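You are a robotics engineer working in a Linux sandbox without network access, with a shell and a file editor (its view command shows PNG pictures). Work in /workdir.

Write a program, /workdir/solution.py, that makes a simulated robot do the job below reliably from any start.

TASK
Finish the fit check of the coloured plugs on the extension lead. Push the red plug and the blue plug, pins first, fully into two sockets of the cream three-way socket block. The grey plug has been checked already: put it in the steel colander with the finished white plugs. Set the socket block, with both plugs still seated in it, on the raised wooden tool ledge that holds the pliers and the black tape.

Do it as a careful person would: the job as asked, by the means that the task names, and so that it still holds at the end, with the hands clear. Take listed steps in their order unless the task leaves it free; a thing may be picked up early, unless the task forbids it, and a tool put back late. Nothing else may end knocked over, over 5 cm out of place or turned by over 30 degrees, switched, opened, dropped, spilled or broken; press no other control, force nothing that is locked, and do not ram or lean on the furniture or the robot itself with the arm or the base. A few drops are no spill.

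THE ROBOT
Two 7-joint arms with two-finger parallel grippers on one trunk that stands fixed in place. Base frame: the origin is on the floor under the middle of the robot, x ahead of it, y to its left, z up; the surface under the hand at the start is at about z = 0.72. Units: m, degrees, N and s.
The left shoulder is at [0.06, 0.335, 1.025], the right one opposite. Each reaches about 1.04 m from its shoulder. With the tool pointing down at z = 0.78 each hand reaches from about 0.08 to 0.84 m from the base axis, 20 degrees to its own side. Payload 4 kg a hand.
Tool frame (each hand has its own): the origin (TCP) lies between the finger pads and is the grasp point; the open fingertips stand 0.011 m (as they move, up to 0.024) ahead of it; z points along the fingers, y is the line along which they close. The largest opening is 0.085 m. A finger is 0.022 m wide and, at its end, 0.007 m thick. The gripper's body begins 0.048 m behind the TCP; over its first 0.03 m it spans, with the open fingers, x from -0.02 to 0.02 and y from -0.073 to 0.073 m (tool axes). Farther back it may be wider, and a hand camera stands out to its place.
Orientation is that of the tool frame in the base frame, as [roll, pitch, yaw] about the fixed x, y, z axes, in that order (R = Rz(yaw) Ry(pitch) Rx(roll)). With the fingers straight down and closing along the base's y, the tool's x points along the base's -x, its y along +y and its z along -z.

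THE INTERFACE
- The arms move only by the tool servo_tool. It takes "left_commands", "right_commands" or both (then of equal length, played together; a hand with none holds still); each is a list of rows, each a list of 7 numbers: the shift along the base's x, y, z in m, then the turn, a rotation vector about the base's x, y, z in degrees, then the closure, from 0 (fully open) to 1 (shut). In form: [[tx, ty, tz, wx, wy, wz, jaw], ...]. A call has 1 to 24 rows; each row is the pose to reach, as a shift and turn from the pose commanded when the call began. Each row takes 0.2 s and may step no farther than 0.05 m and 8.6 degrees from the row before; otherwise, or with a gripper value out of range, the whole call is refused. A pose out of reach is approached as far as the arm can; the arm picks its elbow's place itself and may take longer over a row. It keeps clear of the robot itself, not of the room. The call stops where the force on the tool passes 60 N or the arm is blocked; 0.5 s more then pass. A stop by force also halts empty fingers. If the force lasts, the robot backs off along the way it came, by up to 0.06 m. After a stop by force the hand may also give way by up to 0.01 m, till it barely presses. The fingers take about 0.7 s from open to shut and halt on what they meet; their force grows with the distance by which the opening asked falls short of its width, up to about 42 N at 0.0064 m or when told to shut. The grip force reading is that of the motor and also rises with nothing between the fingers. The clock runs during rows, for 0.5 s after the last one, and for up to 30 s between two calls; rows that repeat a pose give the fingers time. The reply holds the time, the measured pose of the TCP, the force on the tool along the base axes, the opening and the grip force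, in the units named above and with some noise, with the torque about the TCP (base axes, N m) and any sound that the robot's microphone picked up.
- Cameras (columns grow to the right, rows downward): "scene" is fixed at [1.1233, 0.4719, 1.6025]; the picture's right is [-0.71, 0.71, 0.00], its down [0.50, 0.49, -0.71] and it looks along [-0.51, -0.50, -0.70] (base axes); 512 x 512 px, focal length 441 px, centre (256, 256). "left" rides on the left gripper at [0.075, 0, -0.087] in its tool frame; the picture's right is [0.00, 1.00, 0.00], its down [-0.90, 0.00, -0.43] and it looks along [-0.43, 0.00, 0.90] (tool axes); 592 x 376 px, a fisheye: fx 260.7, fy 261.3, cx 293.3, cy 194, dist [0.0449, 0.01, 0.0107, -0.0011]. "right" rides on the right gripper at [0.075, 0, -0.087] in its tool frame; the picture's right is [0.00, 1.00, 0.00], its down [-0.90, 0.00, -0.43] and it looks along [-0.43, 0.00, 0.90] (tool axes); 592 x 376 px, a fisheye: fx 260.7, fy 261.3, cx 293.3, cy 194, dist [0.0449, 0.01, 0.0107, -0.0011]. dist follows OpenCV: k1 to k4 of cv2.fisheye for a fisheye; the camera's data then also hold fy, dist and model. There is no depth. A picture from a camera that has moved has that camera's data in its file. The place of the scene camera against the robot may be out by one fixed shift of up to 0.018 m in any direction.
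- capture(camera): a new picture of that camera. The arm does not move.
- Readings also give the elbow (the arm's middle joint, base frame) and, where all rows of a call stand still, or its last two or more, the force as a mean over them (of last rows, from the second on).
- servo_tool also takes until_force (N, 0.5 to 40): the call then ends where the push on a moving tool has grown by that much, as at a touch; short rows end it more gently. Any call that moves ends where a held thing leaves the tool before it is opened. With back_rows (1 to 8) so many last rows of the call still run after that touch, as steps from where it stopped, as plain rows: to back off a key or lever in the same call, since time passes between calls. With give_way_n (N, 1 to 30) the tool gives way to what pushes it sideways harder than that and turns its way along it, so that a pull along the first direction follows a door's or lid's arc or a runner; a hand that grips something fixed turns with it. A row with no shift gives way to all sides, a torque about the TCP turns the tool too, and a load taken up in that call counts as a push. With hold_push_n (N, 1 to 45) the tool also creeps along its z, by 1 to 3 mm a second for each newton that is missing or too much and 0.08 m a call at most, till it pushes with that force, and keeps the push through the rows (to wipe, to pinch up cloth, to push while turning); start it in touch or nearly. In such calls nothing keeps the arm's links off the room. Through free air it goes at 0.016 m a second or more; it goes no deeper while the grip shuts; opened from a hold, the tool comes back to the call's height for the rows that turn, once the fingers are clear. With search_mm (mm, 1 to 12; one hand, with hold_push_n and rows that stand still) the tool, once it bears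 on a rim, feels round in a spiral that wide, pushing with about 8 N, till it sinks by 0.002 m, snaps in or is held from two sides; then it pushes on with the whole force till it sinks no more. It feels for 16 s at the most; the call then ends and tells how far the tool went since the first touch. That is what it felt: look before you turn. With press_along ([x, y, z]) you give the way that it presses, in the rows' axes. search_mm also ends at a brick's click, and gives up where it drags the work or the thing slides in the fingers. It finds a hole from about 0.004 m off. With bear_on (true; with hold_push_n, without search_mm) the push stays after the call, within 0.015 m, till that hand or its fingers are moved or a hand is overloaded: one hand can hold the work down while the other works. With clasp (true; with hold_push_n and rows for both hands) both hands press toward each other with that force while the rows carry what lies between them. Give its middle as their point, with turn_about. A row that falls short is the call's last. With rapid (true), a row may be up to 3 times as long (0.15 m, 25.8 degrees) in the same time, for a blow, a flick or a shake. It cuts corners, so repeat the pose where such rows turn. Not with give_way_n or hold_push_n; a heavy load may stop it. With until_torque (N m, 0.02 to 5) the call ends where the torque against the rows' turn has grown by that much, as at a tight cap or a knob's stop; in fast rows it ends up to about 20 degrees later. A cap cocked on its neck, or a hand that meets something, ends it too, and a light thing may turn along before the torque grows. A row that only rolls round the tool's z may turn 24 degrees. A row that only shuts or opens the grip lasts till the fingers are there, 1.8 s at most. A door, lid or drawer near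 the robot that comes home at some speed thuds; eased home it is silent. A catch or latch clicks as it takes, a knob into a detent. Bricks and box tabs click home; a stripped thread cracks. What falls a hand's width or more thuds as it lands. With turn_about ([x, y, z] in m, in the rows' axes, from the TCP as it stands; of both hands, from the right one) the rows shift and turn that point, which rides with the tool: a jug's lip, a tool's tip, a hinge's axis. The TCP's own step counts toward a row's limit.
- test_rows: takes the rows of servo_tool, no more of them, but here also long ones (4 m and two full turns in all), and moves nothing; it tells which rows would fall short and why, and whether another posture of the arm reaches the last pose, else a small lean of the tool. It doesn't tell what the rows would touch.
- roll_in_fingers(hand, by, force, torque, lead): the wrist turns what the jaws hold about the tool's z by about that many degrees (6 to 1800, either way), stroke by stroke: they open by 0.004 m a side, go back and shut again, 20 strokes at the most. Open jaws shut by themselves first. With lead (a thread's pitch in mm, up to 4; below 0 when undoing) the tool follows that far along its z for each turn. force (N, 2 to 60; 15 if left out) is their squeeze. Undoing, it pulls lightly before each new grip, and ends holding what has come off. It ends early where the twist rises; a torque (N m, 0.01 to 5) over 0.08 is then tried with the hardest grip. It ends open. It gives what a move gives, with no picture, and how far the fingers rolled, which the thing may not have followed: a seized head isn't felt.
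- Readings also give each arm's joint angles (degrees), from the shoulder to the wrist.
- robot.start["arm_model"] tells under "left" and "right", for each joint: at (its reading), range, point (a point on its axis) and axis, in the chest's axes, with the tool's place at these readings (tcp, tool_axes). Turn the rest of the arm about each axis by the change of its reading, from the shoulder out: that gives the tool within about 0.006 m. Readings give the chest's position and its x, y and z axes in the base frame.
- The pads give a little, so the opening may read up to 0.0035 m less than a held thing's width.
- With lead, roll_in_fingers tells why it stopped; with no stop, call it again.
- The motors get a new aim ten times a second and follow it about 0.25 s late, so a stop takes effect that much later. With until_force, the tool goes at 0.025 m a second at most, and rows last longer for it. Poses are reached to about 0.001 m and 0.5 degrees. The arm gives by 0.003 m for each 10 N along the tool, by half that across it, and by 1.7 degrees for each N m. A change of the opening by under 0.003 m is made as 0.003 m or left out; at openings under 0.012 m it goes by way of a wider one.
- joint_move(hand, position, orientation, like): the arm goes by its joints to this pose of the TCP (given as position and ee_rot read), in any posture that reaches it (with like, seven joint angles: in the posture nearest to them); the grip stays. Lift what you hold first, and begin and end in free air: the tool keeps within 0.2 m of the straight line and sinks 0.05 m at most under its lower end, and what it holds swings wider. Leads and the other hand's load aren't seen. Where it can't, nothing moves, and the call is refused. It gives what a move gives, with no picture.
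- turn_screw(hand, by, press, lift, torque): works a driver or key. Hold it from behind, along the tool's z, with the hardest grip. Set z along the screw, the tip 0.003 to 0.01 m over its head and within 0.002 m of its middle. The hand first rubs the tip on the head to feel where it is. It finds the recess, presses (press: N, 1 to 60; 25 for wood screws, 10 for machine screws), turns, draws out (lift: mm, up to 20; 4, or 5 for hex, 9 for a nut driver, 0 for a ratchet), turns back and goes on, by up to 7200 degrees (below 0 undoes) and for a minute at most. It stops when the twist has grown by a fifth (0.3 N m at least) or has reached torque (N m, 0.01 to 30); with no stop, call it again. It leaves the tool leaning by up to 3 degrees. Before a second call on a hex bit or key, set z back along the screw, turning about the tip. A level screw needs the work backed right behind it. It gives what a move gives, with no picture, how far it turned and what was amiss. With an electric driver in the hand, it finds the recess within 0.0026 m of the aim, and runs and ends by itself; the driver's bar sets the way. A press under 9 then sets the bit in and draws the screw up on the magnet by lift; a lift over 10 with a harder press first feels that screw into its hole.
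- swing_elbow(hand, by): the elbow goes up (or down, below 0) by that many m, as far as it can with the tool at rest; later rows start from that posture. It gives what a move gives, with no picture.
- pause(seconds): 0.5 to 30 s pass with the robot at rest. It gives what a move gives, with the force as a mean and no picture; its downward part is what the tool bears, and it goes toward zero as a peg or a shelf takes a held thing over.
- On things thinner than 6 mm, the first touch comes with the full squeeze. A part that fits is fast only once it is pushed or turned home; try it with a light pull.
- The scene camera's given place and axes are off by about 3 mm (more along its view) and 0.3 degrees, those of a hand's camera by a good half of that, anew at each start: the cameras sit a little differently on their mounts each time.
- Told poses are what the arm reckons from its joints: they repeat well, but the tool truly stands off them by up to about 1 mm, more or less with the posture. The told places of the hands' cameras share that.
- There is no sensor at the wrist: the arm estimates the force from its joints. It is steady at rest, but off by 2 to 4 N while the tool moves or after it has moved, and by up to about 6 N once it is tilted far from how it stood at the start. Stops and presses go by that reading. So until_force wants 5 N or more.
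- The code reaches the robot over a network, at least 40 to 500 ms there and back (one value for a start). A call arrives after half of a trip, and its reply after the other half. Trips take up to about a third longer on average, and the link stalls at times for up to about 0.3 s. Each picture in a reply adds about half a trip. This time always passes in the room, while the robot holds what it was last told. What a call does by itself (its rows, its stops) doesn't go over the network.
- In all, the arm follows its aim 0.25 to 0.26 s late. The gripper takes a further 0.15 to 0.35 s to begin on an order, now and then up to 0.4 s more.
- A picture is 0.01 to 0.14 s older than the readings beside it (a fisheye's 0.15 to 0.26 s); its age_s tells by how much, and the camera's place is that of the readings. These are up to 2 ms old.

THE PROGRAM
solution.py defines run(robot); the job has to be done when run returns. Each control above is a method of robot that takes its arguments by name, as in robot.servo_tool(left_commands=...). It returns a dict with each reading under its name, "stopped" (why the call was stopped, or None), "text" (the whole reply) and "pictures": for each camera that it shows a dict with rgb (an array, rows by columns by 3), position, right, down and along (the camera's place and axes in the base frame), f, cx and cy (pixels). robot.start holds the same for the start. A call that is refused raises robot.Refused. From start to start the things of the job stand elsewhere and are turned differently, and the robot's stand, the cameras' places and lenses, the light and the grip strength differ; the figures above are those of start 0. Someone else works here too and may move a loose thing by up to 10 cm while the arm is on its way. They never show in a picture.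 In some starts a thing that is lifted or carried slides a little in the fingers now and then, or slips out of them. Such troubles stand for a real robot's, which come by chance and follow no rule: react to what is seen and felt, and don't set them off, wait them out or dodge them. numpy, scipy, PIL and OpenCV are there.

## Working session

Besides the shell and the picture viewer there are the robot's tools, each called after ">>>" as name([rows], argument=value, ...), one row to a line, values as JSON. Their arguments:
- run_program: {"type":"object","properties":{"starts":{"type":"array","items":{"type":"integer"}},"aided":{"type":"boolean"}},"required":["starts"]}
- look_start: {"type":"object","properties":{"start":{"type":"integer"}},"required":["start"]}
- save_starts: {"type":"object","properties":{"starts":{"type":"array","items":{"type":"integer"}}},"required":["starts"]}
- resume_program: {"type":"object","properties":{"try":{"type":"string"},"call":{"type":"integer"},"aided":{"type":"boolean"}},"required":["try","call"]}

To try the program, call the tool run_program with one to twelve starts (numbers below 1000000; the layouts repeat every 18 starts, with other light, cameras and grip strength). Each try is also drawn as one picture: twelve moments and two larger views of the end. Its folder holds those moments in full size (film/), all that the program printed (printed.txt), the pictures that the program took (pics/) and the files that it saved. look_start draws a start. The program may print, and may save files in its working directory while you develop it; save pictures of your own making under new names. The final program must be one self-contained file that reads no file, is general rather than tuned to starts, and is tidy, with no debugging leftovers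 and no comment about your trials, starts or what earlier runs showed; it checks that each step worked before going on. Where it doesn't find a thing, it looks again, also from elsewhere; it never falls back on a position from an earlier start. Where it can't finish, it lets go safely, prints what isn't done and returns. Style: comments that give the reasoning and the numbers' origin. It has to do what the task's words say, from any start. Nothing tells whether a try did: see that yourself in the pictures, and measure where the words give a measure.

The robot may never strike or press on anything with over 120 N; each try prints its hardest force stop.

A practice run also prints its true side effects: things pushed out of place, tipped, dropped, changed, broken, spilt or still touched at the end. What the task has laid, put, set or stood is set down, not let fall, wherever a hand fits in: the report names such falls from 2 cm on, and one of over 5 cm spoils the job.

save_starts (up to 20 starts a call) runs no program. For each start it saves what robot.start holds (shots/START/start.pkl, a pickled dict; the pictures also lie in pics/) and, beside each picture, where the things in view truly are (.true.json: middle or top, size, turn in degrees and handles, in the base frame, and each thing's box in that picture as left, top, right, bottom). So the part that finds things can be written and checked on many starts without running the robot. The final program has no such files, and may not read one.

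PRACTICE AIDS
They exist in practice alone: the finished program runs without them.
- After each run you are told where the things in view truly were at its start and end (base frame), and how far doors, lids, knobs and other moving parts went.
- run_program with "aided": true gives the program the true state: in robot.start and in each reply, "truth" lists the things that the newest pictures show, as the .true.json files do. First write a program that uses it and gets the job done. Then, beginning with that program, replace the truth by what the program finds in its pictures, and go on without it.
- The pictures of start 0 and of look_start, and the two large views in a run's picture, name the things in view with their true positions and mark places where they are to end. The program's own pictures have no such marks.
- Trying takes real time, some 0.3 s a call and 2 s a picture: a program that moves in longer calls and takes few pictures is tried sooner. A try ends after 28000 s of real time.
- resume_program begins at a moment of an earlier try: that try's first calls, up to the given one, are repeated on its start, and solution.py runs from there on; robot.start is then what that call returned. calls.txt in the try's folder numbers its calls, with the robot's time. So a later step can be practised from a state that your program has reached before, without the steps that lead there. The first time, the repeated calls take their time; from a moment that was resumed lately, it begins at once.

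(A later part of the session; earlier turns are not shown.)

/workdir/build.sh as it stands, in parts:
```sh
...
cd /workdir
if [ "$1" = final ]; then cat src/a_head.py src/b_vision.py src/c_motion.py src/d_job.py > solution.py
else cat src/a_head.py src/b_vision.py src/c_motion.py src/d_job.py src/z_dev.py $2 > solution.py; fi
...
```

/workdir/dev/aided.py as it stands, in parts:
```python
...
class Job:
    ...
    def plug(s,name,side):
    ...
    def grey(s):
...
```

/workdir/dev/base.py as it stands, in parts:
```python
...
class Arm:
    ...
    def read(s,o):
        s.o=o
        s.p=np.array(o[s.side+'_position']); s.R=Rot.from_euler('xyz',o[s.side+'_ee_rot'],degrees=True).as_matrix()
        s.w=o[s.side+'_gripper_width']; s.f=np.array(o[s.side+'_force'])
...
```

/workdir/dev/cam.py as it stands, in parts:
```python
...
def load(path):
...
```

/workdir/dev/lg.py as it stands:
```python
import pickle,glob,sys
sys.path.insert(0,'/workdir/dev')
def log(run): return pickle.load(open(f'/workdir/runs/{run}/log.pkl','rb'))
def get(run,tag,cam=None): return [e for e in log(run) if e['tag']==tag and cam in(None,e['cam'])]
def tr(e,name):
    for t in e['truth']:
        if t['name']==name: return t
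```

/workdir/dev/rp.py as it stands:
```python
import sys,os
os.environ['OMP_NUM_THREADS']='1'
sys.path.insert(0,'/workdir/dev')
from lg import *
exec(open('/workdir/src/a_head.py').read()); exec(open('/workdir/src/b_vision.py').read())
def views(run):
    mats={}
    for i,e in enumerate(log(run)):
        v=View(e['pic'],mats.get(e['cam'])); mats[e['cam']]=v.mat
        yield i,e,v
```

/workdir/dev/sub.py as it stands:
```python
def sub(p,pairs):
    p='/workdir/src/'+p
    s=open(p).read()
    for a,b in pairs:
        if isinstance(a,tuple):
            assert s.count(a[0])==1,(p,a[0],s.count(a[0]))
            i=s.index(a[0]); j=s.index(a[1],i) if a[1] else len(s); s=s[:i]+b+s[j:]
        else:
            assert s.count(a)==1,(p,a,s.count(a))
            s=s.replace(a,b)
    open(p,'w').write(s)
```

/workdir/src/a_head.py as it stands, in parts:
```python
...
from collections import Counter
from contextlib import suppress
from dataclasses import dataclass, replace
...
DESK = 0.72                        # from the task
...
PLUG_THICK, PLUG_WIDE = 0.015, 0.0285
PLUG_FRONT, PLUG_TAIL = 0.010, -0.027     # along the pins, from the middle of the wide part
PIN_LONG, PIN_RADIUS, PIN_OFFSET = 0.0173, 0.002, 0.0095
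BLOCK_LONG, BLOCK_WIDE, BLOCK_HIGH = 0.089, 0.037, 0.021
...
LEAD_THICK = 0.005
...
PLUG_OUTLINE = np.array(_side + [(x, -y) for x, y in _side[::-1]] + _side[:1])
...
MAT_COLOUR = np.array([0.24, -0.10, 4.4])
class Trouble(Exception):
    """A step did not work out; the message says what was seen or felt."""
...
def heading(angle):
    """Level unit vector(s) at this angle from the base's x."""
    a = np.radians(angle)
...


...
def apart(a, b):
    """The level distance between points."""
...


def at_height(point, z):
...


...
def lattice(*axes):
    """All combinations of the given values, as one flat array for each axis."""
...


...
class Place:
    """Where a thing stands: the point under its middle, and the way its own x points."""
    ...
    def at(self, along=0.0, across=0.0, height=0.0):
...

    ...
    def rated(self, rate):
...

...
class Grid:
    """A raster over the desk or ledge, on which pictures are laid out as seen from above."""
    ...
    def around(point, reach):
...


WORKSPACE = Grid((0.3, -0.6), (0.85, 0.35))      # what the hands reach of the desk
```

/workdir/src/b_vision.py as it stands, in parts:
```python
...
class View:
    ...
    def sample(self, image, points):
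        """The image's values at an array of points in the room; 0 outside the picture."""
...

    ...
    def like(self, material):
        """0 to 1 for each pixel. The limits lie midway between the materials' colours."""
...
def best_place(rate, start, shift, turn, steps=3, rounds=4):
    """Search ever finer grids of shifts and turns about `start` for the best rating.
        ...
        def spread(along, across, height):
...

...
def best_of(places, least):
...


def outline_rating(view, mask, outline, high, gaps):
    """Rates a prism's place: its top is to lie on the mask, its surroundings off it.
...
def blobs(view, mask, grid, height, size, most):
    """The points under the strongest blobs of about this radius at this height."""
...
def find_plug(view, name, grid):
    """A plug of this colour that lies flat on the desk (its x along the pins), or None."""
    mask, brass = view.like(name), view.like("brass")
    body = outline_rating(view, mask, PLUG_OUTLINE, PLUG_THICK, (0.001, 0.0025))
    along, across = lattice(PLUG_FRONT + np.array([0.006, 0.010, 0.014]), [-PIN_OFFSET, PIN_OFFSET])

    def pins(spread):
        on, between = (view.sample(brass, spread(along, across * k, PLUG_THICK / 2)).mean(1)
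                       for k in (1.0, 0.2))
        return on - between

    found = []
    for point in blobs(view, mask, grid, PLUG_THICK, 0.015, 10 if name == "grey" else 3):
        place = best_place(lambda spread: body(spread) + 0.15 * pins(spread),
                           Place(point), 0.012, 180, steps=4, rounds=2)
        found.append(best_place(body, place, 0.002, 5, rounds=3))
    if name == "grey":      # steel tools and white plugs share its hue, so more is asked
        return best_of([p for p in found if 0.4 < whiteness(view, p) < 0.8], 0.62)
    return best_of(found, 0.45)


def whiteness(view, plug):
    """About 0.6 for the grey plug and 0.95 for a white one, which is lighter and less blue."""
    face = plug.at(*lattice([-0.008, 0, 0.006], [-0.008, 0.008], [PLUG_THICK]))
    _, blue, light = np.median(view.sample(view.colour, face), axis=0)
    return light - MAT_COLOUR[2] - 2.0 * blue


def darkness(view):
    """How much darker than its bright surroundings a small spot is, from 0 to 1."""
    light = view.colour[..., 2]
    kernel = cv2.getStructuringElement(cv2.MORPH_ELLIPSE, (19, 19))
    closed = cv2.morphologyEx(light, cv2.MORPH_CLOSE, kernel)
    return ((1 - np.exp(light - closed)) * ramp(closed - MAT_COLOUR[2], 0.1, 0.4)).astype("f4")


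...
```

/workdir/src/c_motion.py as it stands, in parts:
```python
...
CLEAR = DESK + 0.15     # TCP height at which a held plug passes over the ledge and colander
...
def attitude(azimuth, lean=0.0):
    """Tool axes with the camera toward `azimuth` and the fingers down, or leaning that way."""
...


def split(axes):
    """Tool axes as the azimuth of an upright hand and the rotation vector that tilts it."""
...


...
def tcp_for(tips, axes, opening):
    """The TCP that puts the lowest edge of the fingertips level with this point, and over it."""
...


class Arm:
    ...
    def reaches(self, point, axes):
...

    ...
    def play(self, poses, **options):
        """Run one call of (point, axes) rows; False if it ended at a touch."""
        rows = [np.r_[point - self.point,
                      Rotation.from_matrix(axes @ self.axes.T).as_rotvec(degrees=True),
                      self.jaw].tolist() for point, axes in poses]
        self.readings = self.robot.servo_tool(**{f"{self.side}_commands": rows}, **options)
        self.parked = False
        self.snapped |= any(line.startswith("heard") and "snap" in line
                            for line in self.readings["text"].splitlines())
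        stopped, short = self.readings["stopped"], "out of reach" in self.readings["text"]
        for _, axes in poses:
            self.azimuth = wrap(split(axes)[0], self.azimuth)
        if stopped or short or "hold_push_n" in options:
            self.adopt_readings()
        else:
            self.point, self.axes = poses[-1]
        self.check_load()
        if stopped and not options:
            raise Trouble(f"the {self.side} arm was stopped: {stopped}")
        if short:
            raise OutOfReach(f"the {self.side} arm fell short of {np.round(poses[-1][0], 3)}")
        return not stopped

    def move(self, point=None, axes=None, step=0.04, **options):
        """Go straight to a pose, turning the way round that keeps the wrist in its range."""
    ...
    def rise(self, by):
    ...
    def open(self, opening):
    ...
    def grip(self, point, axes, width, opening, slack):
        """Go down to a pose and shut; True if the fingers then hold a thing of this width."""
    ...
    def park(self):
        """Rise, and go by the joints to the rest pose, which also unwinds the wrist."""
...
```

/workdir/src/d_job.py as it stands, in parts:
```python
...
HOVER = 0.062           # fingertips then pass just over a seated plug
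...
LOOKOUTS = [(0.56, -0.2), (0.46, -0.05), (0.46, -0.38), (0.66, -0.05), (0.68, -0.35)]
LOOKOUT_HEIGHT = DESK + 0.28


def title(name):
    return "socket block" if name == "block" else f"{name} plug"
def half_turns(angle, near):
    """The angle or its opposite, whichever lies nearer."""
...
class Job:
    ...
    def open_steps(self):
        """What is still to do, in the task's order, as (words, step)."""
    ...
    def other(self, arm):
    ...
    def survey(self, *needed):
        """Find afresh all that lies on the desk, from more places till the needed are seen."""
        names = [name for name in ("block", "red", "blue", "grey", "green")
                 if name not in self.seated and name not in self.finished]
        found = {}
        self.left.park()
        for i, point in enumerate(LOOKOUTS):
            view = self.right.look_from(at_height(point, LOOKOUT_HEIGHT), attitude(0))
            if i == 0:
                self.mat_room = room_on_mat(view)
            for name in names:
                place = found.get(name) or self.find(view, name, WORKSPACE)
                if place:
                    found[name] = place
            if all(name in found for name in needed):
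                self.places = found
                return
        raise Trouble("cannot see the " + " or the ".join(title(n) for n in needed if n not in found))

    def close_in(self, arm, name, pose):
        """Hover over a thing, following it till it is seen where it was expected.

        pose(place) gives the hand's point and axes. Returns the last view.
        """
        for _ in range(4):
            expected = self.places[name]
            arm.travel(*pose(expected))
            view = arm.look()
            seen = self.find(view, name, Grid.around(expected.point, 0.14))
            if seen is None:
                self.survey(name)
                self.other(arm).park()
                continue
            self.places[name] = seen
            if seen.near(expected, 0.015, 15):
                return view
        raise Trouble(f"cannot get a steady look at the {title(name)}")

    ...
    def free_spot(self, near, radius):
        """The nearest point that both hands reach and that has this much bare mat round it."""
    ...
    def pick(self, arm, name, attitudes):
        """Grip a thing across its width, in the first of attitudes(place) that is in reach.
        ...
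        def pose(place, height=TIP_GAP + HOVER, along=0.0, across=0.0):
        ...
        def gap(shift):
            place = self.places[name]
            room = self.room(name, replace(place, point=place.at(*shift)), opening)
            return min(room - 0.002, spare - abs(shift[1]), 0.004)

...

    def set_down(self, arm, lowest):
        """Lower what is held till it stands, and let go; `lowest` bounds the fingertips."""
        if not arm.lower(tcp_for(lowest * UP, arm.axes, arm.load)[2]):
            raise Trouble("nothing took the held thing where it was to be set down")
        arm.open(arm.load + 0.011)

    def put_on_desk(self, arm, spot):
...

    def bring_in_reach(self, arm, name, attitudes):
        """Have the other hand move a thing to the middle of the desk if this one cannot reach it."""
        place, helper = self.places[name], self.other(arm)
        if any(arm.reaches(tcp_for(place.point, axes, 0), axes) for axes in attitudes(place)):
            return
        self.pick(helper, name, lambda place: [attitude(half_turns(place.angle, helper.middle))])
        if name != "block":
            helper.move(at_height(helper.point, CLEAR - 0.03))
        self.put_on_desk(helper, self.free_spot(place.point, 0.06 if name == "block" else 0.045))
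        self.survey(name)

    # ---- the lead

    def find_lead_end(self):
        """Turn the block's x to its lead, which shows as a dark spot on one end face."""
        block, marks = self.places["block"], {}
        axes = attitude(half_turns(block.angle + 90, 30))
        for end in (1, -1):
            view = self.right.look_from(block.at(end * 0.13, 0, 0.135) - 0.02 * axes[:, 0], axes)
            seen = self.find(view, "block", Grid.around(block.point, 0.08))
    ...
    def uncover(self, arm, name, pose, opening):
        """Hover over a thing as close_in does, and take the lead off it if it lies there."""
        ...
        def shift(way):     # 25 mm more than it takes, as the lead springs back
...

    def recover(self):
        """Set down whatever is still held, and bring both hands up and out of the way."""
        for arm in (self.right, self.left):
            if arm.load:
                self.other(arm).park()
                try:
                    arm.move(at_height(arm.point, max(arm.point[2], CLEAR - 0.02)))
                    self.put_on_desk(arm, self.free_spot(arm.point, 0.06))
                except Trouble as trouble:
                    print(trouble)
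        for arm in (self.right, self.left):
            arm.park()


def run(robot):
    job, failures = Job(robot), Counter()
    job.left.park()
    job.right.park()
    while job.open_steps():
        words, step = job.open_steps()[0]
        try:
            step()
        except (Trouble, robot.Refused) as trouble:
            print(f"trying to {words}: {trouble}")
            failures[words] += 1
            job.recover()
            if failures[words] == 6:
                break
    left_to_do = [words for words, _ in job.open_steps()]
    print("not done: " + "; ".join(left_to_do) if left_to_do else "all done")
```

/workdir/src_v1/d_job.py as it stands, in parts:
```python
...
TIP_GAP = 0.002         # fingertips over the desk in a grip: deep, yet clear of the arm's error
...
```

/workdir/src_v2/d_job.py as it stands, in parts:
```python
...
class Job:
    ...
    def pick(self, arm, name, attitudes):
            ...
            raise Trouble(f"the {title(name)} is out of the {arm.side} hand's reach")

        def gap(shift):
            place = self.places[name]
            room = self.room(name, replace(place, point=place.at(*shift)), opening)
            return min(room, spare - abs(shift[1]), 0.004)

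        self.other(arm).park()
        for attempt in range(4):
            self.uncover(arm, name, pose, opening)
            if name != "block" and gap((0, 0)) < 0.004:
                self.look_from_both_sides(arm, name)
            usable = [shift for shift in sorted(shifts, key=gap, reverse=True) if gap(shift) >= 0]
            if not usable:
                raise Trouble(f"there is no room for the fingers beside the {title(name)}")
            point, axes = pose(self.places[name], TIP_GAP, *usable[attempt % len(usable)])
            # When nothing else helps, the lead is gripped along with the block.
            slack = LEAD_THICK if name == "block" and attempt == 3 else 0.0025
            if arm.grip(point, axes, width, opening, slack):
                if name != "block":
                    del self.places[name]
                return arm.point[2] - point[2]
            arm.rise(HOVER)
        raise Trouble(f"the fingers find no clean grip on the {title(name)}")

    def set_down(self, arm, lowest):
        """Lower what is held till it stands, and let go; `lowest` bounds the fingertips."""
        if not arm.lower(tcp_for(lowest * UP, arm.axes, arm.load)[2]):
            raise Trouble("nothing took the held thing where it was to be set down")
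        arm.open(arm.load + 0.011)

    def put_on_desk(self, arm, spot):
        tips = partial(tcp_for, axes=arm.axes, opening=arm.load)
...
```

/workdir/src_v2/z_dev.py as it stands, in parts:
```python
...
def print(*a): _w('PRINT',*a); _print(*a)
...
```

```bash
cd /workdir && cat > dev/lv.sh <<'E'
#!/bin/sh
# compact log view: run from to
sed -n "$2,$3p" /workdir/runs/$1/log.txt | sed -E 's/([0-9]\.[0-9]{3})[0-9]/\1/g; s/<(seat_plug|shelve_block|put_grey_away|pick)//; s/^ +/ /' | cut -c1-${4:-130}
E
chmod +x dev/lv.sh; grep -n "PRINT\|drag" runs/017_start92/log.txt | cut -c1-60 | head -40 | awk -F: '{printf "%s ",$1}'; echo; dev/lv.sh 017_start92 42 68;  echo ...; dev/lv.sh 017_start92 100 215
```

```text
97 98 99 100 101 113 114 115 116 117 129 130 131 132 133 145 146 147 148 149 161 162 163 164 165 166 225 292 
29 58.4 L travel<close_in<uncover [0.551, -0.023, 0.869] w 0.039 f 0.0 
30 59.5 L travel<close_in<uncover [0.550, -0.023, 0.807] w 0.039 f 0.4 
31 PIC 5 left close_in<uncover
 = find_plug blue Place([ 0.550 -0.026] 179.4 s0.97)
 = lead_on_top blue []
32 61.1 L grip<seat_plug [0.550, -0.03, 0.772] w 0.039 f 0.7 
33 63.0 L lower<grip [0.550, -0.029, 0.745] w 0.039 f 0.9 
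34 64.9 L shut<grip [0.550, -0.029, 0.745] w 0.028 f 1.5 
35 66.2 L hand_over [0.551, -0.029, 0.830] w 0.028 f -2.5 
36 69.4 L hand_over [0.514, -0.063, 0.849] w 0.028 f 0.8 
37 73.0 R hand_over [0.560, -0.110, 0.902] w 0.036 f 1.2 
38 74.5 R hand_over [0.533, -0.084, 0.854] w 0.036 f 0.8 
39 77.2 R shut<hand_over [0.533, -0.083, 0.854] w 0.015 f 1.1 
40 78.7 L open<hand_over [0.514, -0.064, 0.849] w 0.050 f 0.5 
41 79.8 L hand_over [0.480, -0.030, 0.886] w 0.050 f 0.3 
42 82.5 L hand_over [0.450, 0.119, 0.950] w 0.050 f -0.1 
43 85.0 L park<hand_over [0.449, 0.420, 1.000] w 0.050 f -0.8 [-15, 15, -2, 98, 0, 67, 148]
44 88.0 R travel<close_in<enter_socket [0.620, 0.024, 0.869] w 0.015 f -0.5 
45 89.3 R travel<close_in<enter_socket [0.620, 0.023, 0.829] w 0.015 f 0.9 
46 PIC 6 right close_in<enter_socket<insert
 T blue plug [0.62, 0.028, 0.807] -92.0 1
 = find_block Place([0.592 0.025] -1.5 s1.48)
47 91.7 R enter_socket<insert [0.606, 0.025, 0.805] w 0.015 f 0.6 
48 94.0 R lower<enter_socket<insert [0.606, 0.025, 0.789] w 0.015 f 2.6  TOUCH
49 PIC 7 right enter_socket<insert
 T blue plug [0.607, 0.029, 0.768] -91.0 1
 = pin_to_hole blue [ 0.015 -0.003  0.    ]
...
70 137.2 L drag_clear<seat_plug [0.512, 0.038, 0.756] w 0.006 f 0.4 
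71 138.3 L rise<drag_clear [0.511, 0.038, 0.820] w 0.006 f 0.6 
72 139.7 L travel<close_in<uncover [0.506, 0.039, 0.808] w 0.04 f -0.6 
73 PIC 11 left close_in<uncover
 T red plug [0.547, 0.073, 0.727] -97.0 90
 = find_plug red Place([0.545 0.069] 169.4 s0.48)
74 141.2 L travel<close_in<uncover [0.507, 0.039, 0.870] w 0.04 f -0.4 
75 142.3 L travel<close_in<uncover [0.544, 0.069, 0.869] w 0.04 f -0.4 
76 143.5 L travel<close_in<uncover [0.545, 0.069, 0.808] w 0.04 f 0.9 
77 PIC 12 left close_in<uncover
 = find_plug red Place([0.546 0.071] 171.9 s0.94)
 = lead_on_top red []
 = free_spot [0.507 0.039 0.72 ]
78 145.4 L drag_clear<seat_plug [0.551, 0.070, 0.779] w 0.005 f -1.0 
79 148.0 L lower<drag_clear [0.551, 0.070, 0.759] w 0.005 f 2.4  TOUCH
80 148.9 L rise<drag_clear [0.551, 0.070, 0.759] w 0.005 f 5.3 
81 150.6 L drag_clear<seat_plug [0.511, 0.038, 0.756] w 0.006 f 1.7 
82 151.7 L rise<drag_clear [0.511, 0.038, 0.819] w 0.006 f 0.5 
83 153.1 L travel<close_in<uncover [0.507, 0.039, 0.807] w 0.04 f 3.3 
84 PIC 13 left close_in<uncover
 T red plug [0.546, 0.071, 0.727] -97.0 90
 = find_plug red Place([0.543 0.067] 166.9 s0.51)
85 154.7 L travel<close_in<uncover [0.507, 0.039, 0.869] w 0.04 f -0.4 
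86 156.1 L travel<close_in<uncover [0.544, 0.068, 0.869] w 0.04 f -1.1 
87 157.2 L travel<close_in<uncover [0.544, 0.067, 0.808] w 0.04 f 1.8 
88 PIC 14 left close_in<uncover
 = find_plug red Place([0.545 0.069] 171.2 s0.92)
 = lead_on_top red []
 = free_spot [0.507 0.039 0.72 ]
89 159.1 L drag_clear<seat_plug [0.550, 0.069, 0.779] w 0.005 f -0.8 
90 161.9 L lower<drag_clear [0.550, 0.069, 0.759] w 0.005 f -0.6  TOUCH
91 162.8 L rise<drag_clear [0.550, 0.069, 0.759] w 0.005 f 2.0 
92 164.5 L drag_clear<seat_plug [0.511, 0.038, 0.756] w 0.005 f -0.3 
93 165.6 L rise<drag_clear [0.512, 0.038, 0.819] w 0.005 f 0.7 
94 167.0 L travel<close_in<uncover [0.506, 0.039, 0.807] w 0.039 f 1.8 
95 PIC 15 left close_in<uncover
 T red plug [0.544, 0.069, 0.727] -99.0 90
 = find_plug red Place([0.542  0.065] 165.0 s0.53)
96 168.6 L travel<close_in<uncover [0.506, 0.038, 0.869] w 0.039 f 1.5 
97 169.7 L travel<close_in<uncover [0.542, 0.064, 0.869] w 0.039 f 0.5 
98 170.8 L travel<close_in<uncover [0.542, 0.065, 0.807] w 0.039 f 0.3 
99 PIC 16 left close_in<uncover
 = find_plug red Place([0.543 0.067] 170.0 s0.90)
 = lead_on_top red []
 = free_spot [0.507 0.039 0.72 ]
100 172.7 L drag_clear<seat_plug [0.548, 0.065, 0.779] w 0.005 f -0.1 
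101 175.3 L lower<drag_clear [0.549, 0.066, 0.759] w 0.005 f 1.9  TOUCH
102 176.3 L rise<drag_clear [0.549, 0.066, 0.759] w 0.005 f 5.5 
103 177.8 L drag_clear<seat_plug [0.511, 0.038, 0.756] w 0.005 f 1.2 
104 179.6 L rise<drag_clear [0.512, 0.038, 0.818] w 0.005 f 0.9 
105 181.0 L travel<close_in<uncover [0.506, 0.039, 0.807] w 0.039 f 0.7 
106 PIC 17 left close_in<uncover
 T red plug [0.543, 0.065, 0.727] -100.0 90
 = find_plug red Place([0.540 0.063 ] 163.8 s0.51)
107 182.5 L travel<close_in<uncover [0.505, 0.038, 0.869] w 0.039 f -1.2 
108 184.3 L travel<close_in<uncover [0.539, 0.062, 0.87] w 0.039 f 0.3 
109 185.4 L travel<close_in<uncover [0.540, 0.062, 0.808] w 0.039 f -0.9 
110 PIC 18 left close_in<uncover
 = find_plug red Place([0.541 0.063] 167.5 s0.87)
 = lead_on_top red []
 = free_spot [0.507 0.039 0.72 ]
111 187.3 L drag_clear<seat_plug [0.545, 0.061, 0.778] w 0.004 f 2.3 
112 190.2 L lower<drag_clear [0.546, 0.061, 0.759] w 0.005 f 0.4  TOUCH
113 191.1 L rise<drag_clear [0.546, 0.061, 0.759] w 0.004 f 2.9 
114 192.6 L drag_clear<seat_plug [0.510, 0.037, 0.757] w 0.005 f -0.1 
115 193.7 L rise<drag_clear [0.511, 0.037, 0.819] w 0.005 f 2.1 
PRINT trying to seat the red and blue plugs: the fingers find no clean grip on the red plug
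116 195.5 L park<recover [0.511, 0.038, 0.940] w 0.005 f -1.2 
117 197.9 L park<recover [0.449, 0.420, 1.000] w 0.005 f -0.2 [-15, 15, -2, 98, 0, 67, 148]
118 201.0 R travel<look_from<survey [0.560, -0.200, 0.999] w 0.085 f 1.8 
119 PIC 19 right look_from<survey
 T red plug [0.541, 0.063, 0.727] -100.0 90
 = find_block Place([0.594 0.026] 177.8 s1.34)
 = find_plug red Place([0.541 0.065] 171.9 s0.81)
 = find_plug grey Place([ 0.6  -0.25] -179.4 s0.96)
 = find_plug green Place([ 0.580 -0.399] -178.1 s0.93)
120 207.9 R travel<close_in<uncover [0.595, 0.026, 0.869] w 0.085 f 0.9 
121 209.7 R travel<close_in<uncover [0.595, 0.026, 0.820] w 0.085 f 1.6 
122 PIC 20 right close_in<uncover
 = find_block Place([0.593 0.024] 178.5 s1.71)
 = lead_on_top block []
123 213.0 R park<seat_plug [0.594, 0.026, 0.940] w 0.085 f 0.3 
124 216.3 R park<seat_plug [0.419, -0.479, 1.000] w 0.085 f 0.7 [-23, 14, 0, 99, 0, 67, 23]
125 220.0 L travel<close_in<uncover [0.541, 0.066, 0.869] w 0.04 f -0.2 
126 221.1 L travel<close_in<uncover [0.541, 0.065, 0.808] w 0.04 f 0.8 
127 PIC 21 left close_in<uncover
 = find_plug red Place([0.540 0.061] 168.8 s0.90)
 = lead_on_top red []
128 222.4 L grip<seat_plug [0.540, 0.057, 0.771] w 0.04 f -1.4 
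129 224.3 L lower<grip [0.540, 0.058, 0.745] w 0.04 f 2.0 
130 226.0 L shut<grip [0.54, 0.058, 0.746] w 0.028 f 2.7 
131 227.4 L hand_over [0.539, 0.058, 0.829] w 0.028 f -0.3 
132 230.3 L hand_over [0.515, -0.063, 0.848] w 0.028 f -0.1 
133 233.4 R hand_over [0.559, -0.109, 0.901] w 0.036 f 1.7 
134 234.9 R hand_over [0.533, -0.083, 0.854] w 0.036 f 1.3 
135 236.8 R shut<hand_over [0.533, -0.084, 0.854] w 0.015 f 0.6 
136 238.5 L open<hand_over [0.514, -0.063, 0.849] w 0.050 f 2.0 
137 239.8 L hand_over [0.480, -0.030, 0.885] w 0.050 f -0.3 
138 242.5 L hand_over [0.450, 0.120, 0.950] w 0.050 f 0.1 
139 245.1 L park<hand_over [0.450, 0.420, 1.000] w 0.050 f 1.0 [-14, 15, -2, 97, 1, 68, 148]
140 247.9 R travel<close_in<enter_socket [0.566, 0.025, 0.87] w 0.015 f 1.1 
141 249.0 R travel<close_in<enter_socket [0.566, 0.025, 0.829] w 0.015 f 2.8 
142 PIC 22 right close_in<enter_socket<insert
 T red plug [0.566, 0.028, 0.808] -91.0 1
 = find_block Place([0.593 0.024] 176.5 s1.49)
143 251.7 R enter_socket<insert [0.580, 0.024, 0.806] w 0.014 f 1.7 
144 254.1 R lower<enter_socket<insert [0.580, 0.025, 0.790] w 0.014 f 3.7  TOUCH
145 PIC 23 right enter_socket<insert
 T red plug [0.58, 0.029, 0.768] -93.0 1
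 = pin_to_hole red [-0.013 -0.001  0.    ]
146 255.3 R rise<enter_socket<insert [0.580, 0.025, 0.793] w 0.014 f 1.4 
147 256.6 R enter_socket<insert [0.566, 0.024, 0.793] w 0.014 f 2.0 
148 259.9 R lower<enter_socket<insert [0.567, 0.024, 0.778] w 0.014 f 2.4  TOUCH
149 263.5 R lower<insert [0.567, 0.024, 0.772] w 0.014 f 2.0 [28, 58, -14, 65, 14, 58, 43] heard: snap TOUCH
150 265.1 R open<insert [0.566, 0.024, 0.771] w 0.027 f 1.6 
151 266.2 R rise<insert [0.566, 0.023, 0.817] w 0.027 f 0.7 
```

```bash
cd /workdir && dev/lv.sh 017_start92 272 305 170
```

```text
 = find_block Place([0.594 0.023] 174.2 s1.82)
 = lead_on_top block []
187 335.2 L grip<shelve_block [0.595, 0.023, 0.770] w 0.055 f 0.8 
188 337.1 L lower<grip [0.595, 0.024, 0.745] w 0.055 f 1.9 
189 339.8 L shut<grip [0.595, 0.024, 0.745] w 0.037 f 4.1 
190 340.8 L rise<carry_block [0.594, 0.024, 0.773] w 0.037 f -0.4 
191 343.9 L carry_block [0.556, 0.138, 0.855] w 0.036 f -0.9 
192 345.4 L carry_block [0.557, 0.250, 0.854] w 0.036 f -0.4 
193 348.4 L lower<carry_block [0.558, 0.250, 0.829] w 0.036 f 0.2  TOUCH
194 350.3 L carry_block [0.558, 0.321, 0.829] w 0.036 f -1.5 
195 351.6 L lower<set_down<carry_block [0.558, 0.321, 0.829] w 0.036 f -0.8  TOUCH
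196 353.1 L open<set_down<carry_block [0.558, 0.321, 0.829] w 0.048 f -1.2 
197 354.2 L rise<carry_block [0.558, 0.322, 0.892] w 0.048 f -1.2 
198 357.2 L travel<look_from<see_ledge [0.596, 0.331, 0.999] w 0.048 f -1.1 
199 PIC 34 left look_from<see_ledge
 T red plug [0.559, 0.294, 0.836] 0.0 0
 T three-way [0.559, 0.322, 0.815] 0.0 0
 T blue plug [0.558, 0.35, 0.836] 0.0 0
 = find_block Place([0.559 0.320] -90.8 s1.80)
200 360.7 L park [0.449, 0.420, 1.000] w 0.048 f 1.8 [-15, 15, -3, 98, 1, 67, 147]
PRINT all done
```

```bash
cd /workdir && dev/lv.sh 017_start92 214 245 170
```

```text
150 265.1 R open<insert [0.566, 0.024, 0.771] w 0.027 f 1.6 
151 266.2 R rise<insert [0.566, 0.023, 0.817] w 0.027 f 0.7 
 = caught red True
152 267.2 R travel<look_from<survey [0.567, 0.023, 0.869] w 0.027 f 1.2 
153 270.2 R travel<look_from<survey [0.558, -0.200, 0.999] w 0.027 f 0.6 
154 PIC 24 right look_from<survey
 T red plug [0.567, 0.028, 0.751] -93.0 0
 = find_block Place([0.595 0.027] 176.6 s1.46)
 = find_plug grey Place([0.739 0.117] -46.9 s0.95)
 = find_plug green Place([ 0.580 -0.398] -179.4 s0.92)
155 275.7 R park<bring_in_reach [0.419, -0.480, 1.000] w 0.027 f 1.8 [-20, 14, 3, 99, -1, 67, 24]
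PRINT trying to put the grey plug in the colander: the grey plug is out of the left hand's reach
156 278.8 R travel<look_from<survey [0.560, -0.200, 0.999] w 0.027 f 0.8 
157 PIC 25 right look_from<survey
 = find_block Place([0.594 0.026] 176.5 s1.44)
 = find_plug grey Place([ 0.599 -0.25  ] -179.4 s0.96)
 = find_plug green Place([ 0.579 -0.4   ] -178.1 s0.93)
158 283.7 R travel<look_from<see_colander [0.680, -0.199, 0.959] w 0.027 f 1.2 
159 PIC 26 right look_from<see_colander
 = find_colander Place([ 0.821 -0.144] 0.0 s0.95)
160 286.0 R travel<close_in<uncover [0.591, -0.249, 0.869] w 0.04 f 1.8 
161 287.1 R travel<close_in<uncover [0.591, -0.249, 0.809] w 0.04 f 0.8 
162 PIC 27 right close_in<uncover
 = find_plug grey Place([ 0.599 -0.250] -180.0 s0.99)
 = lead_on_top grey []
163 288.8 R grip<put_grey_away [0.591, -0.250, 0.774] w 0.04 f 2.7 
164 290.7 R lower<grip [0.590, -0.250, 0.747] w 0.04 f 2.7 
165 292.4 R shut<grip [0.590, -0.250, 0.747] w 0.028 f 2.6 
166 293.9 R put_grey_away [0.591, -0.250, 0.869] w 0.028 f 0.2 
167 296.0 R put_grey_away [0.801, -0.144, 0.879] w 0.028 f -0.9 
168 PIC 28 right put_grey_away
 T grey plug [0.811, -0.144, 0.859] -90.0 90
```

```bash
cd /workdir && cat > dev/grey.py <<'E'
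exec(open('/workdir/dev/rp.py').read())
import glob
from multiprocessing import Pool
def cands(view,grid):
    mask, brass = view.like('grey'), view.like("brass")
    body = outline_rating(view, mask, PLUG_OUTLINE, PLUG_THICK, (0.001, 0.0025))
    along, across = lattice(PLUG_FRONT + np.array([0.006, 0.010, 0.014]), [-PIN_OFFSET, PIN_OFFSET])
    def pins(spread):
        on, between = (view.sample(brass, spread(along, across * k, PLUG_THICK / 2)).mean(1) for k in (1.0, 0.2))
        return on - between
    out=[]
    for point in blobs(view, mask, grid, PLUG_THICK, 0.015, 10):
        place = best_place(lambda spread: body(spread) + 0.15 * pins(spread), Place(point), 0.012, 180, steps=4, rounds=2)
        p=best_place(body, place, 0.002, 5, rounds=3)
        face = p.at(*lattice([-0.008, 0, 0.006], [-0.008, 0.008], [PLUG_THICK]))
        c=np.median(view.sample(view.colour, face), axis=0)
        ring=p.point+0.04*heading(np.arange(0,360,10.))
        m=view.sample(view.like('mat'),ring).mean()
        rl=np.median(view.sample(view.colour[...,2].copy(),ring))
        out.append((p,c,p.rated(pins),m,rl))
    return out
def one(run):
    out=[]
    G=None
    for i,e,v in views(run):
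        t=tr(e,'grey plug')
        if t: G=t
        if 'survey' not in e['tag'] and not ('close_in' in e['tag'] and any("grey" in c[1] for c in e.get('calls',[]))): continue
        if G is None or G['centre'][2]>0.735: continue
        for p,c,pin,m,rl in cands(v,WORKSPACE if 'survey' in e['tag'] else Grid.around(at_height(G['centre'],DESK),0.14)):
            if p.score<0.45: continue
            lab='grey' if apart(p.point,G['centre'])<0.012 else 'other'
            if lab=='other':
                for n in ('lead plug','plug cover','three-way socket block'):
                    t=tr(e,n)
                    if t and apart(p.point,t['centre'])<0.03: lab=n[:4]
            out.append((run,i,'survey' in e['tag'],lab,p.score,c[0],c[1],c[2]-MAT_COLOUR[2],pin,m,rl-MAT_COLOUR[2],p.point[0],p.point[1]))
    return out
runs=sorted(r.split('/')[-2] for r in glob.glob('/workdir/runs/*/log.pkl') if r.split('/')[-2]>='009')
with Pool(2) as P: R=sum(P.map(one,runs),[])
pickle.dump(R,open('/tmp/grey.pkl','wb'))
for sv in (True,False):
  for lab in ('grey','lead','plug','thre','other'):
    A=np.array([r[4:] for r in R if r[3]==lab and r[2]==sv])
    if len(A):
        A=np.c_[A[:,:7],A[:,3]-2*A[:,2]]
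        print(sv,lab,len(A),'score red blue light pin mat ringlight white')
        for q in (0,5,50,95,100): print('   ',np.round(np.percentile(A,q,axis=0),2))
E
time python3 dev/grey.py
```

```text
True grey 136 score red blue light pin mat ringlight white
    [ 0.88  0.01  0.    0.55  0.    0.64 -0.12  0.54]
    [ 0.9   0.01  0.01  0.61  0.    0.64 -0.07  0.58]
    [ 0.94  0.02  0.01  0.65  0.23  0.64 -0.04  0.62]
    [ 0.96  0.03  0.02  0.71  0.62  0.78 -0.    0.69]
    [0.97 0.03 0.02 0.75 0.74 0.81 0.02 0.73]
True plug 3 score red blue light pin mat ringlight white
    [ 0.61  0.03 -0.08  0.82  0.16  0.56 -0.17  0.98]
    [ 0.61  0.03 -0.08  0.83  0.17  0.57 -0.16  0.98]
    [ 0.64  0.05 -0.07  0.89  0.21  0.63 -0.14  1.03]
    [ 0.85  0.05 -0.06  0.96  0.63  0.96 -0.12  1.09]
    [ 0.88  0.05 -0.06  0.97  0.68  0.99 -0.12  1.09]
True thre 81 score red blue light pin mat ringlight white
    [ 0.45  0.01 -0.13  0.52 -0.12  0.08 -0.18  0.55]
    [ 0.47  0.02 -0.12  0.6   0.    0.1  -0.15  0.75]
    [ 0.52  0.06 -0.1   0.67  0.    0.51 -0.03  0.87]
    [ 0.6   0.07 -0.06  0.81  0.    0.64  0.16  1.  ]
    [0.62 0.08 0.02 0.99 0.06 0.69 0.31 1.16]
True other 524 score red blue light pin mat ringlight white
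    [ 0.45 -0.06 -0.26 -0.23 -0.47  0.   -0.75 -0.11]
    [ 0.46 -0.03 -0.1   0.44 -0.07  0.   -0.33  0.47]
    [ 0.57  0.04 -0.06  0.85  0.    0.28  0.02  0.96]
    [0.94 0.11 0.07 1.09 0.61 0.74 0.71 1.17]
    [0.97 0.37 0.11 1.17 0.72 0.88 1.05 1.31]
False grey 26 score red blue light pin mat ringlight white
    [ 0.93  0.01  0.    0.57  0.    0.54 -0.14  0.55]
    [ 0.98  0.01  0.    0.59  0.03  0.56 -0.1   0.57]
    [ 0.99  0.02  0.01  0.66  0.43  0.59 -0.02  0.64]
    [0.99 0.03 0.02 0.77 0.85 0.66 0.03 0.75]
    [1.   0.04 0.02 0.8  0.91 0.67 0.05 0.76]
False thre 11 score red blue light pin mat ringlight white
    [ 0.48  0.02 -0.12  0.55  0.    0.26 -0.21  0.79]
    [ 0.48  0.02 -0.12  0.6   0.    0.27 -0.2   0.8 ]
    [ 0.51  0.04 -0.09  0.75  0.    0.43  0.    0.91]
    [ 0.6   0.07 -0.08  0.89  0.    0.57  0.17  1.06]
    [ 0.62  0.07 -0.08  0.94  0.01  0.58  0.18  1.09]
False other 56 score red blue light pin mat ringlight white
    [ 0.46 -0.04 -0.12 -1.53 -0.06  0.   -1.27 -1.47]
    [ 0.46 -0.02 -0.1   0.44  0.    0.   -1.15  0.4 ]
    [ 0.52  0.06 -0.03  0.89  0.    0.1   0.03  0.93]
    [0.62 0.12 0.03 1.18 0.02 0.74 0.48 1.29]
    [0.68 0.17 0.08 1.25 0.08 0.77 0.62 1.39]
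real	1m28.088s
user	2m35.813s
sys	0m15.120s
```

```bash
cd /workdir && python3 - <<'E'
import pickle,numpy as np
R=pickle.load(open('/tmp/grey.pkl','rb'))
for r in R:
    w=r[7]-2*r[6]
    if r[3]!='grey' and r[4]>0.6 and (0.3<w<0.9): print(r[0],r[1],r[2],r[3],np.round(r[4:],2),round(w,2))
A=np.array([r[4:] for r in R if r[3]!='grey' and r[4]>0.8])
print(len(A))
for q in (0,5,50,95,100): print('   ',np.round(np.percentile(A,q,axis=0),2))
E
```

```text
011_start44 11 True other [ 0.94  0.02 -0.04  0.82  0.24  0.65 -0.33  0.74  0.06] 0.9
011_start44 13 False other [ 0.61  0.11 -0.07  0.64  0.    0.72  0.02  0.59 -0.19] 0.79
011_start46 11 True other [ 0.64 -0.02  0.05  0.59  0.    0.77  0.05  0.62 -0.02] 0.49
011_start48 0 True other [ 0.84  0.03 -0.06  0.76  0.4   0.09  0.13  0.75  0.16] 0.88
011_start48 6 True other [ 0.85  0.02 -0.06  0.76  0.29  0.09  0.15  0.75  0.16] 0.88
011_start48 11 True other [ 0.87  0.02 -0.06  0.77  0.3   0.1   0.15  0.75  0.16] 0.88
011_start51 0 True other [ 0.86  0.03 -0.07  0.75  0.37  0.09  0.12  0.76  0.16] 0.88
011_start51 6 True other [ 0.83  0.03 -0.07  0.75  0.38  0.09  0.1   0.75  0.15] 0.89
011_start51 11 True other [ 0.83  0.03 -0.07  0.76  0.35  0.11  0.08  0.75  0.15] 0.9
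011_start51 14 True thre [ 0.62  0.06 -0.09  0.68  0.    0.09 -0.12  0.45 -0.1 ] 0.86
011_start51 20 True other [ 0.83  0.03 -0.07  0.76  0.38  0.1   0.09  0.75  0.15] 0.9
011_start51 29 True other [ 0.82  0.03 -0.06  0.77  0.39  0.09  0.11  0.75  0.15] 0.9
011_start51 38 True other [ 0.81  0.03 -0.07  0.77  0.34  0.1   0.09  0.75  0.15] 0.9
011_start51 62 True thre [ 0.61  0.05 -0.09  0.67  0.    0.52 -0.03  0.47 -0.09] 0.85
011_start51 74 True other [ 0.81  0.03 -0.06  0.76  0.35  0.09  0.06  0.75  0.15] 0.89
011_start52 0 True other [ 0.63  0.08 -0.14  0.25 -0.33  0.   -0.21  0.74 -0.04] 0.54
011_start52 5 True other [ 0.69  0.06 -0.11  0.25 -0.47  0.   -0.22  0.74 -0.04] 0.47
011_start52 9 True other [ 0.61  0.04 -0.1   0.52  0.    0.01 -0.13  0.73 -0.02] 0.72
015_start58 7 True other [ 0.84  0.02 -0.08  0.74  0.56  0.06 -0.47  0.75  0.1 ] 0.89
015_start58 14 False thre [ 0.62  0.05 -0.09  0.64  0.    0.48  0.    0.56 -0.16] 0.82
015_start66 0 True other [ 0.7   0.04 -0.07  0.68  0.39  0.09  0.07  0.75  0.16] 0.83
015_start66 7 True other [ 0.71  0.03 -0.07  0.7   0.34  0.09  0.07  0.75  0.15] 0.85
015_start66 12 True other [ 0.72  0.03 -0.07  0.71  0.34  0.1   0.11  0.75  0.16] 0.85
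015_start69 0 True other [ 0.85  0.02 -0.06  0.76  0.33  0.08  0.08  0.75  0.16] 0.88
015_start69 7 True other [ 0.8   0.03 -0.07  0.76  0.34  0.11  0.08  0.75  0.16] 0.89
015_start69 12 True other [ 0.83  0.03 -0.06  0.76  0.34  0.09  0.07  0.75  0.16] 0.89
015_start70 7 True other [ 0.61  0.07 -0.12  0.46 -0.29  0.   -0.02  0.73 -0.04] 0.71
015_start70 12 True other [ 0.83  0.03 -0.08  0.72  0.27  0.   -0.04  0.75  0.03] 0.88
016_start63 0 True other [ 0.62  0.01 -0.05  0.51  0.72  0.24  0.32  0.7   0.02] 0.6
016_start63 7 True other [ 0.63  0.01 -0.05  0.58  0.42  0.24  0.4   0.7   0.01] 0.68
016_start63 12 True other [ 0.94 -0.02 -0.02  0.83  0.19  0.71 -0.09  0.64  0.06] 0.86
016_start63 12 True other [ 0.72 -0.02 -0.02  0.82  0.18  0.   -0.06  0.74  0.12] 0.87
016_start63 12 True other [ 0.64  0.01 -0.06  0.52  0.51  0.24  0.24  0.7   0.02] 0.63
016_start63 12 True other [ 0.9  -0.01 -0.03  0.71  0.5   0.18 -0.04  0.69  0.1 ] 0.78
016_start63 14 False other [ 0.68 -0.01  0.07  0.49  0.    0.55 -0.04  0.5  -0.23] 0.34
016_start67 0 True other [ 0.88  0.01 -0.05  0.73  0.47  0.11 -0.01  0.7   0.1 ] 0.83
016_start67 7 True other [ 0.87  0.01 -0.05  0.74  0.52  0.12 -0.02  0.7   0.09] 0.83
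016_start67 7 True other [ 0.77  0.01 -0.05  0.7   0.12  0.    0.12  0.75  0.08] 0.81
016_start67 12 True other [ 0.89  0.01 -0.05  0.73  0.5   0.12 -0.03  0.7   0.1 ] 0.82
016_start67 12 True other [ 0.79  0.01 -0.05  0.68  0.22  0.    0.1   0.75  0.08] 0.79
016_start67 14 False other [ 0.67 -0.03  0.08  0.63  0.    0.76  0.03  0.52 -0.23] 0.47
016_start74 0 True other [ 0.93  0.02 -0.04  0.72  0.42  0.55 -0.17  0.74  0.12] 0.8
016_start74 10 True other [ 0.94  0.03 -0.04  0.72  0.44  0.48 -0.34  0.74  0.11] 0.8
016_start74 15 True other [ 0.94  0.02 -0.03  0.69  0.56  0.48 -0.32  0.74  0.12] 0.75
016_start74 20 True other [ 0.93  0.03 -0.04  0.68  0.63  0.49 -0.32  0.74  0.12] 0.76
016_start74 27 True other [ 0.94  0.02 -0.04  0.71  0.62  0.49 -0.32  0.74  0.11] 0.78
017_start81 14 False other [ 0.65 -0.03  0.06  0.76  0.    0.58 -0.02  0.5  -0.23] 0.65
017_start92 0 True other [ 0.93  0.   -0.02  0.75  0.35  0.56 -0.19  0.74  0.12] 0.79
017_start92 8 True other [ 0.94 -0.   -0.03  0.74  0.26  0.54 -0.33  0.74  0.12] 0.8
017_start92 19 True other [ 0.95 -0.   -0.03  0.75  0.27  0.51 -0.31  0.74  0.12] 0.81
017_start92 24 True other [ 0.95  0.   -0.02  0.75  0.27  0.51 -0.31  0.74  0.12] 0.8
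017_start92 25 True other [ 0.94  0.   -0.02  0.75  0.2   0.5  -0.33  0.74  0.12] 0.79
155
    [ 0.8  -0.02 -0.08  0.68 -0.02  0.   -0.47  0.64  0.01]
    [ 0.82  0.01 -0.08  0.73  0.19  0.08 -0.33  0.64  0.03]
    [ 0.92  0.03 -0.06  0.85  0.45  0.62 -0.09  0.74  0.11]
    [ 0.95  0.04 -0.04  0.91  0.67  0.67  0.11  0.75  0.16]
    [ 0.97  0.05 -0.02  0.97  0.72  0.99  0.15  0.76  0.16]
```

```bash
cd /workdir && python3 - <<'E'
import pickle,numpy as np
R=pickle.load(open('/tmp/grey.pkl','rb'))
g=np.array([r[4:] for r in R if r[3]=='grey']); o=np.array([r[4:] for r in R if r[3]!='grey'])
for k in (4,6,8,10):
    wg=g[:,3]-k*g[:,2]; wo=o[:,3]-k*o[:,2]; m=np.median(wg)
    f=lambda s,w: s-2*np.maximum(0,np.abs(w-m)-0.08)
    print(k,np.round([m,wg.min(),wg.max()],2),'grey',np.round(np.sort(f(g[:,0],wg))[:4],2),'other',np.round(np.sort(f(o[:,0],wo))[-6:],2), 'white min',np.round(np.sort(wo[o[:,0]>0.75])[:3],2))
E
```

```text
4 [0.6  0.53 0.74] grey [0.8  0.85 0.88 0.88] other [0.62 0.62 0.63 0.65 0.65 0.66] white min [0.82 0.83 0.83]
6 [0.57 0.48 0.73] grey [0.78 0.85 0.85 0.86] other [0.52 0.52 0.52 0.53 0.53 0.55] white min [0.88 0.88 0.89]
8 [0.54 0.43 0.71] grey [0.77 0.82 0.83 0.85] other [0.57 0.57 0.57 0.58 0.58 0.58] white min [0.92 0.92 0.93]
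10 [0.52 0.38 0.69] grey [0.76 0.8  0.8  0.82] other [0.58 0.58 0.58 0.58 0.58 0.58] white min [0.96 0.96 0.98]
```

```bash
cd /workdir && python3 - <<'E'
exec(open('/workdir/dev/sub.py').read())
sub('b_vision.py',[
(('''    if name == "grey":      # steel''','def darkness'),'''    if name == "grey":      # steel tools and white plugs share its hue, so more is asked
        return best_of([replace(p, score=p.score - off_grey(view, p)) for p in found], 0.65)
    return best_of(found, 0.45)


def off_grey(view, plug):
    """0 for the grey plug, and 0.4 or more for a white one, which is lighter and less blue."""
    face = plug.at(*lattice([-0.008, 0, 0.006], [-0.008, 0.008], [PLUG_THICK]))
    _, blue, light = np.median(view.sample(view.colour, face), axis=0)
    whiteness = light - MAT_COLOUR[2] - 6 * blue      # grey 0.5 to 0.7, white from 0.88
    return 2 * max(0.0, abs(whiteness - 0.58) - 0.08)


'''),
])
sub('d_job.py',[
("            return min(room - 0.002, spare - abs(shift[1]), 0.004)","            # The fingers taper, so they wedge their way into a gap that is 3 mm too narrow.\n            return min(room + 0.003, spare - abs(shift[1]), 0.007)"),
(("        self.other(arm).park()\n        for attempt in range(5):","    def set_down("),'''        for attempt in range(4):
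            self.other(arm).park()
            self.uncover(arm, name, pose, opening)
            shifts.sort(key=gap, reverse=True)
            if self.beside_block(name) and (attempt == 2 or gap(shifts[0]) < 0):
                self.set_aside(self.right, "block")
                continue
            point, axes = pose(self.places[name], TIP_GAP, *shifts[attempt])
            # When nothing else helps, the lead is gripped along with the block.
            slack = LEAD_THICK if name == "block" and attempt == 3 else 0.0025
            if arm.grip(point, axes, width, opening, slack):
                if name != "block":
                    del self.places[name]
                return arm.point[2] - point[2]
            arm.rise(HOVER)
        raise Trouble(f"the fingers find no clean grip on the {title(name)}")

    def beside_block(self, name):
        """Whether the block stands so near a plug that it may be in the fingers' way."""
        block = self.places.get("block")
        return (name != "block" and block is not None
                and block.gap(self.places[name].point, BLOCK_LONG, BLOCK_WIDE) < 0.04)

'''),
(("    def bring_in_reach(self","    # ---- the lead"),'''    def set_aside(self, arm, name):
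        """Move a thing to the nearest bare spot that both hands reach."""
        spot = self.free_spot(self.places[name].point, 0.06 if name == "block" else 0.045)
        self.pick(arm, name, lambda place: [attitude(half_turns(place.angle, arm.middle))])
        if name != "block":
            arm.move(at_height(arm.point, CLEAR - 0.03))
        self.put_on_desk(arm, spot)
        self.survey(name)

    def bring_in_reach(self, arm, name, attitudes):
        """Have the other hand move a thing nearer if this one cannot reach it."""
        place = self.places[name]
        if not any(arm.reaches(tcp_for(place.point, axes, 0), axes) for axes in attitudes(place)):
            self.set_aside(self.other(arm), name)

'''),
])
E
sed -n '/def pick/,/def beside_block/p' src/d_job.py
```

```text
    def pick(self, arm, name, attitudes):
        """Grip a thing across its width, in the first of attitudes(place) that is in reach.

        Returns by how much the grip is higher than usual.
        """
        width, spare = (BLOCK_WIDE, 0.009) if name == "block" else (PLUG_WIDE, SPARE)
        opening = width + 2 * spare
        shifts = ([(along * 0.001, 0) for along in (0, -14, 14, -28, 28)] if name == "block"
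                  else [(0, across * 0.001) for across in sorted(range(-4, 5), key=abs)])

        def pose(place, height=TIP_GAP + HOVER, along=0.0, across=0.0):
            for axes in attitudes(place):
                if arm.reaches(tcp_for(place.point, axes, width), axes):
                    return tcp_for(place.at(along, across, height), axes, width), axes
            raise Trouble(f"the {title(name)} is out of the {arm.side} hand's reach")

        def gap(shift):
            place = self.places[name]
            room = self.room(name, replace(place, point=place.at(*shift)), opening)
            # The fingers taper, so they wedge their way into a gap that is 3 mm too narrow.
            return min(room + 0.003, spare - abs(shift[1]), 0.007)

        for attempt in range(4):
            self.other(arm).park()
            self.uncover(arm, name, pose, opening)
            shifts.sort(key=gap, reverse=True)
            if self.beside_block(name) and (attempt == 2 or gap(shifts[0]) < 0):
                self.set_aside(self.right, "block")
                continue
            point, axes = pose(self.places[name], TIP_GAP, *shifts[attempt])
            # When nothing else helps, the lead is gripped along with the block.
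            slack = LEAD_THICK if name == "block" and attempt == 3 else 0.0025
            if arm.grip(point, axes, width, opening, slack):
                if name != "block":
                    del self.places[name]
                return arm.point[2] - point[2]
            arm.rise(HOVER)
        raise Trouble(f"the fingers find no clean grip on the {title(name)}")

    def beside_block(self, name):
```

```bash
cd /workdir && python3 - <<'E'
exec(open('/workdir/dev/sub.py').read())
sub('d_job.py',[
("                self.places = found\n","                self.places.update(found)\n"),
(("    def recover(self):","def run(robot)"),'''    def recover(self):
        """Set down whatever is still held, and bring both hands up and out of the way."""
        for arm in (self.right, self.left):
            if arm.load:
                with reported("set down what is held"):
                    self.other(arm).park()
                    arm.move(at_height(arm.point, max(arm.point[2], CLEAR - 0.02)))
                    self.put_on_desk(arm, self.free_spot(arm.point, 0.06))
        for arm in (self.right, self.left):
            with reported(f"park the {arm.side} arm"):
                arm.park()


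'''),
(("def run(robot)",None),'''@contextmanager
def reported(words):
    """Print a trouble and go on."""
    try:
        yield
    except Trouble as trouble:
        print(f"trying to {words}: {trouble}")


def run(robot):
    job, failures = Job(robot), Counter()
    job.recover()
    while job.open_steps():
        words, step = job.open_steps()[0]
        if failures[words] == ATTEMPTS:
            break
        with reported(words):
            step()
            continue
        failures[words] += 1
        job.recover()
    left_to_do = [words for words, _ in job.open_steps()]
    print("not done: " + "; ".join(left_to_do) if left_to_do else "all done")
'''),
("LOOKOUT_HEIGHT = DESK + 0.28\n","LOOKOUT_HEIGHT = DESK + 0.28\n\nATTEMPTS = 6            # at each step, before the job is given up\n"),
])
sub('a_head.py',[("import suppress","import contextmanager, suppress")])
sub('c_motion.py',[
('''        self.readings = self.robot.servo_tool(**{f"{self.side}_commands": rows}, **options)
''','''        try:
            self.readings = self.robot.servo_tool(**{f"{self.side}_commands": rows}, **options)
        except self.robot.Refused as refusal:
            raise Trouble(f"a move of the {self.side} arm was refused: {refusal}") from refusal
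'''),
])
E
sed -n '/^def run/,$p' src/d_job.py; ./build.sh dev
```

```text
def run(robot):
    job, failures = Job(robot), Counter()
    job.recover()
    while job.open_steps():
        words, step = job.open_steps()[0]
        if failures[words] == ATTEMPTS:
            break
        with reported(words):
            step()
            continue
        failures[words] += 1
        job.recover()
    left_to_do = [words for words, _ in job.open_steps()]
    print("not done: " + "; ".join(left_to_do) if left_to_do else "all done")
1279 solution.py
```

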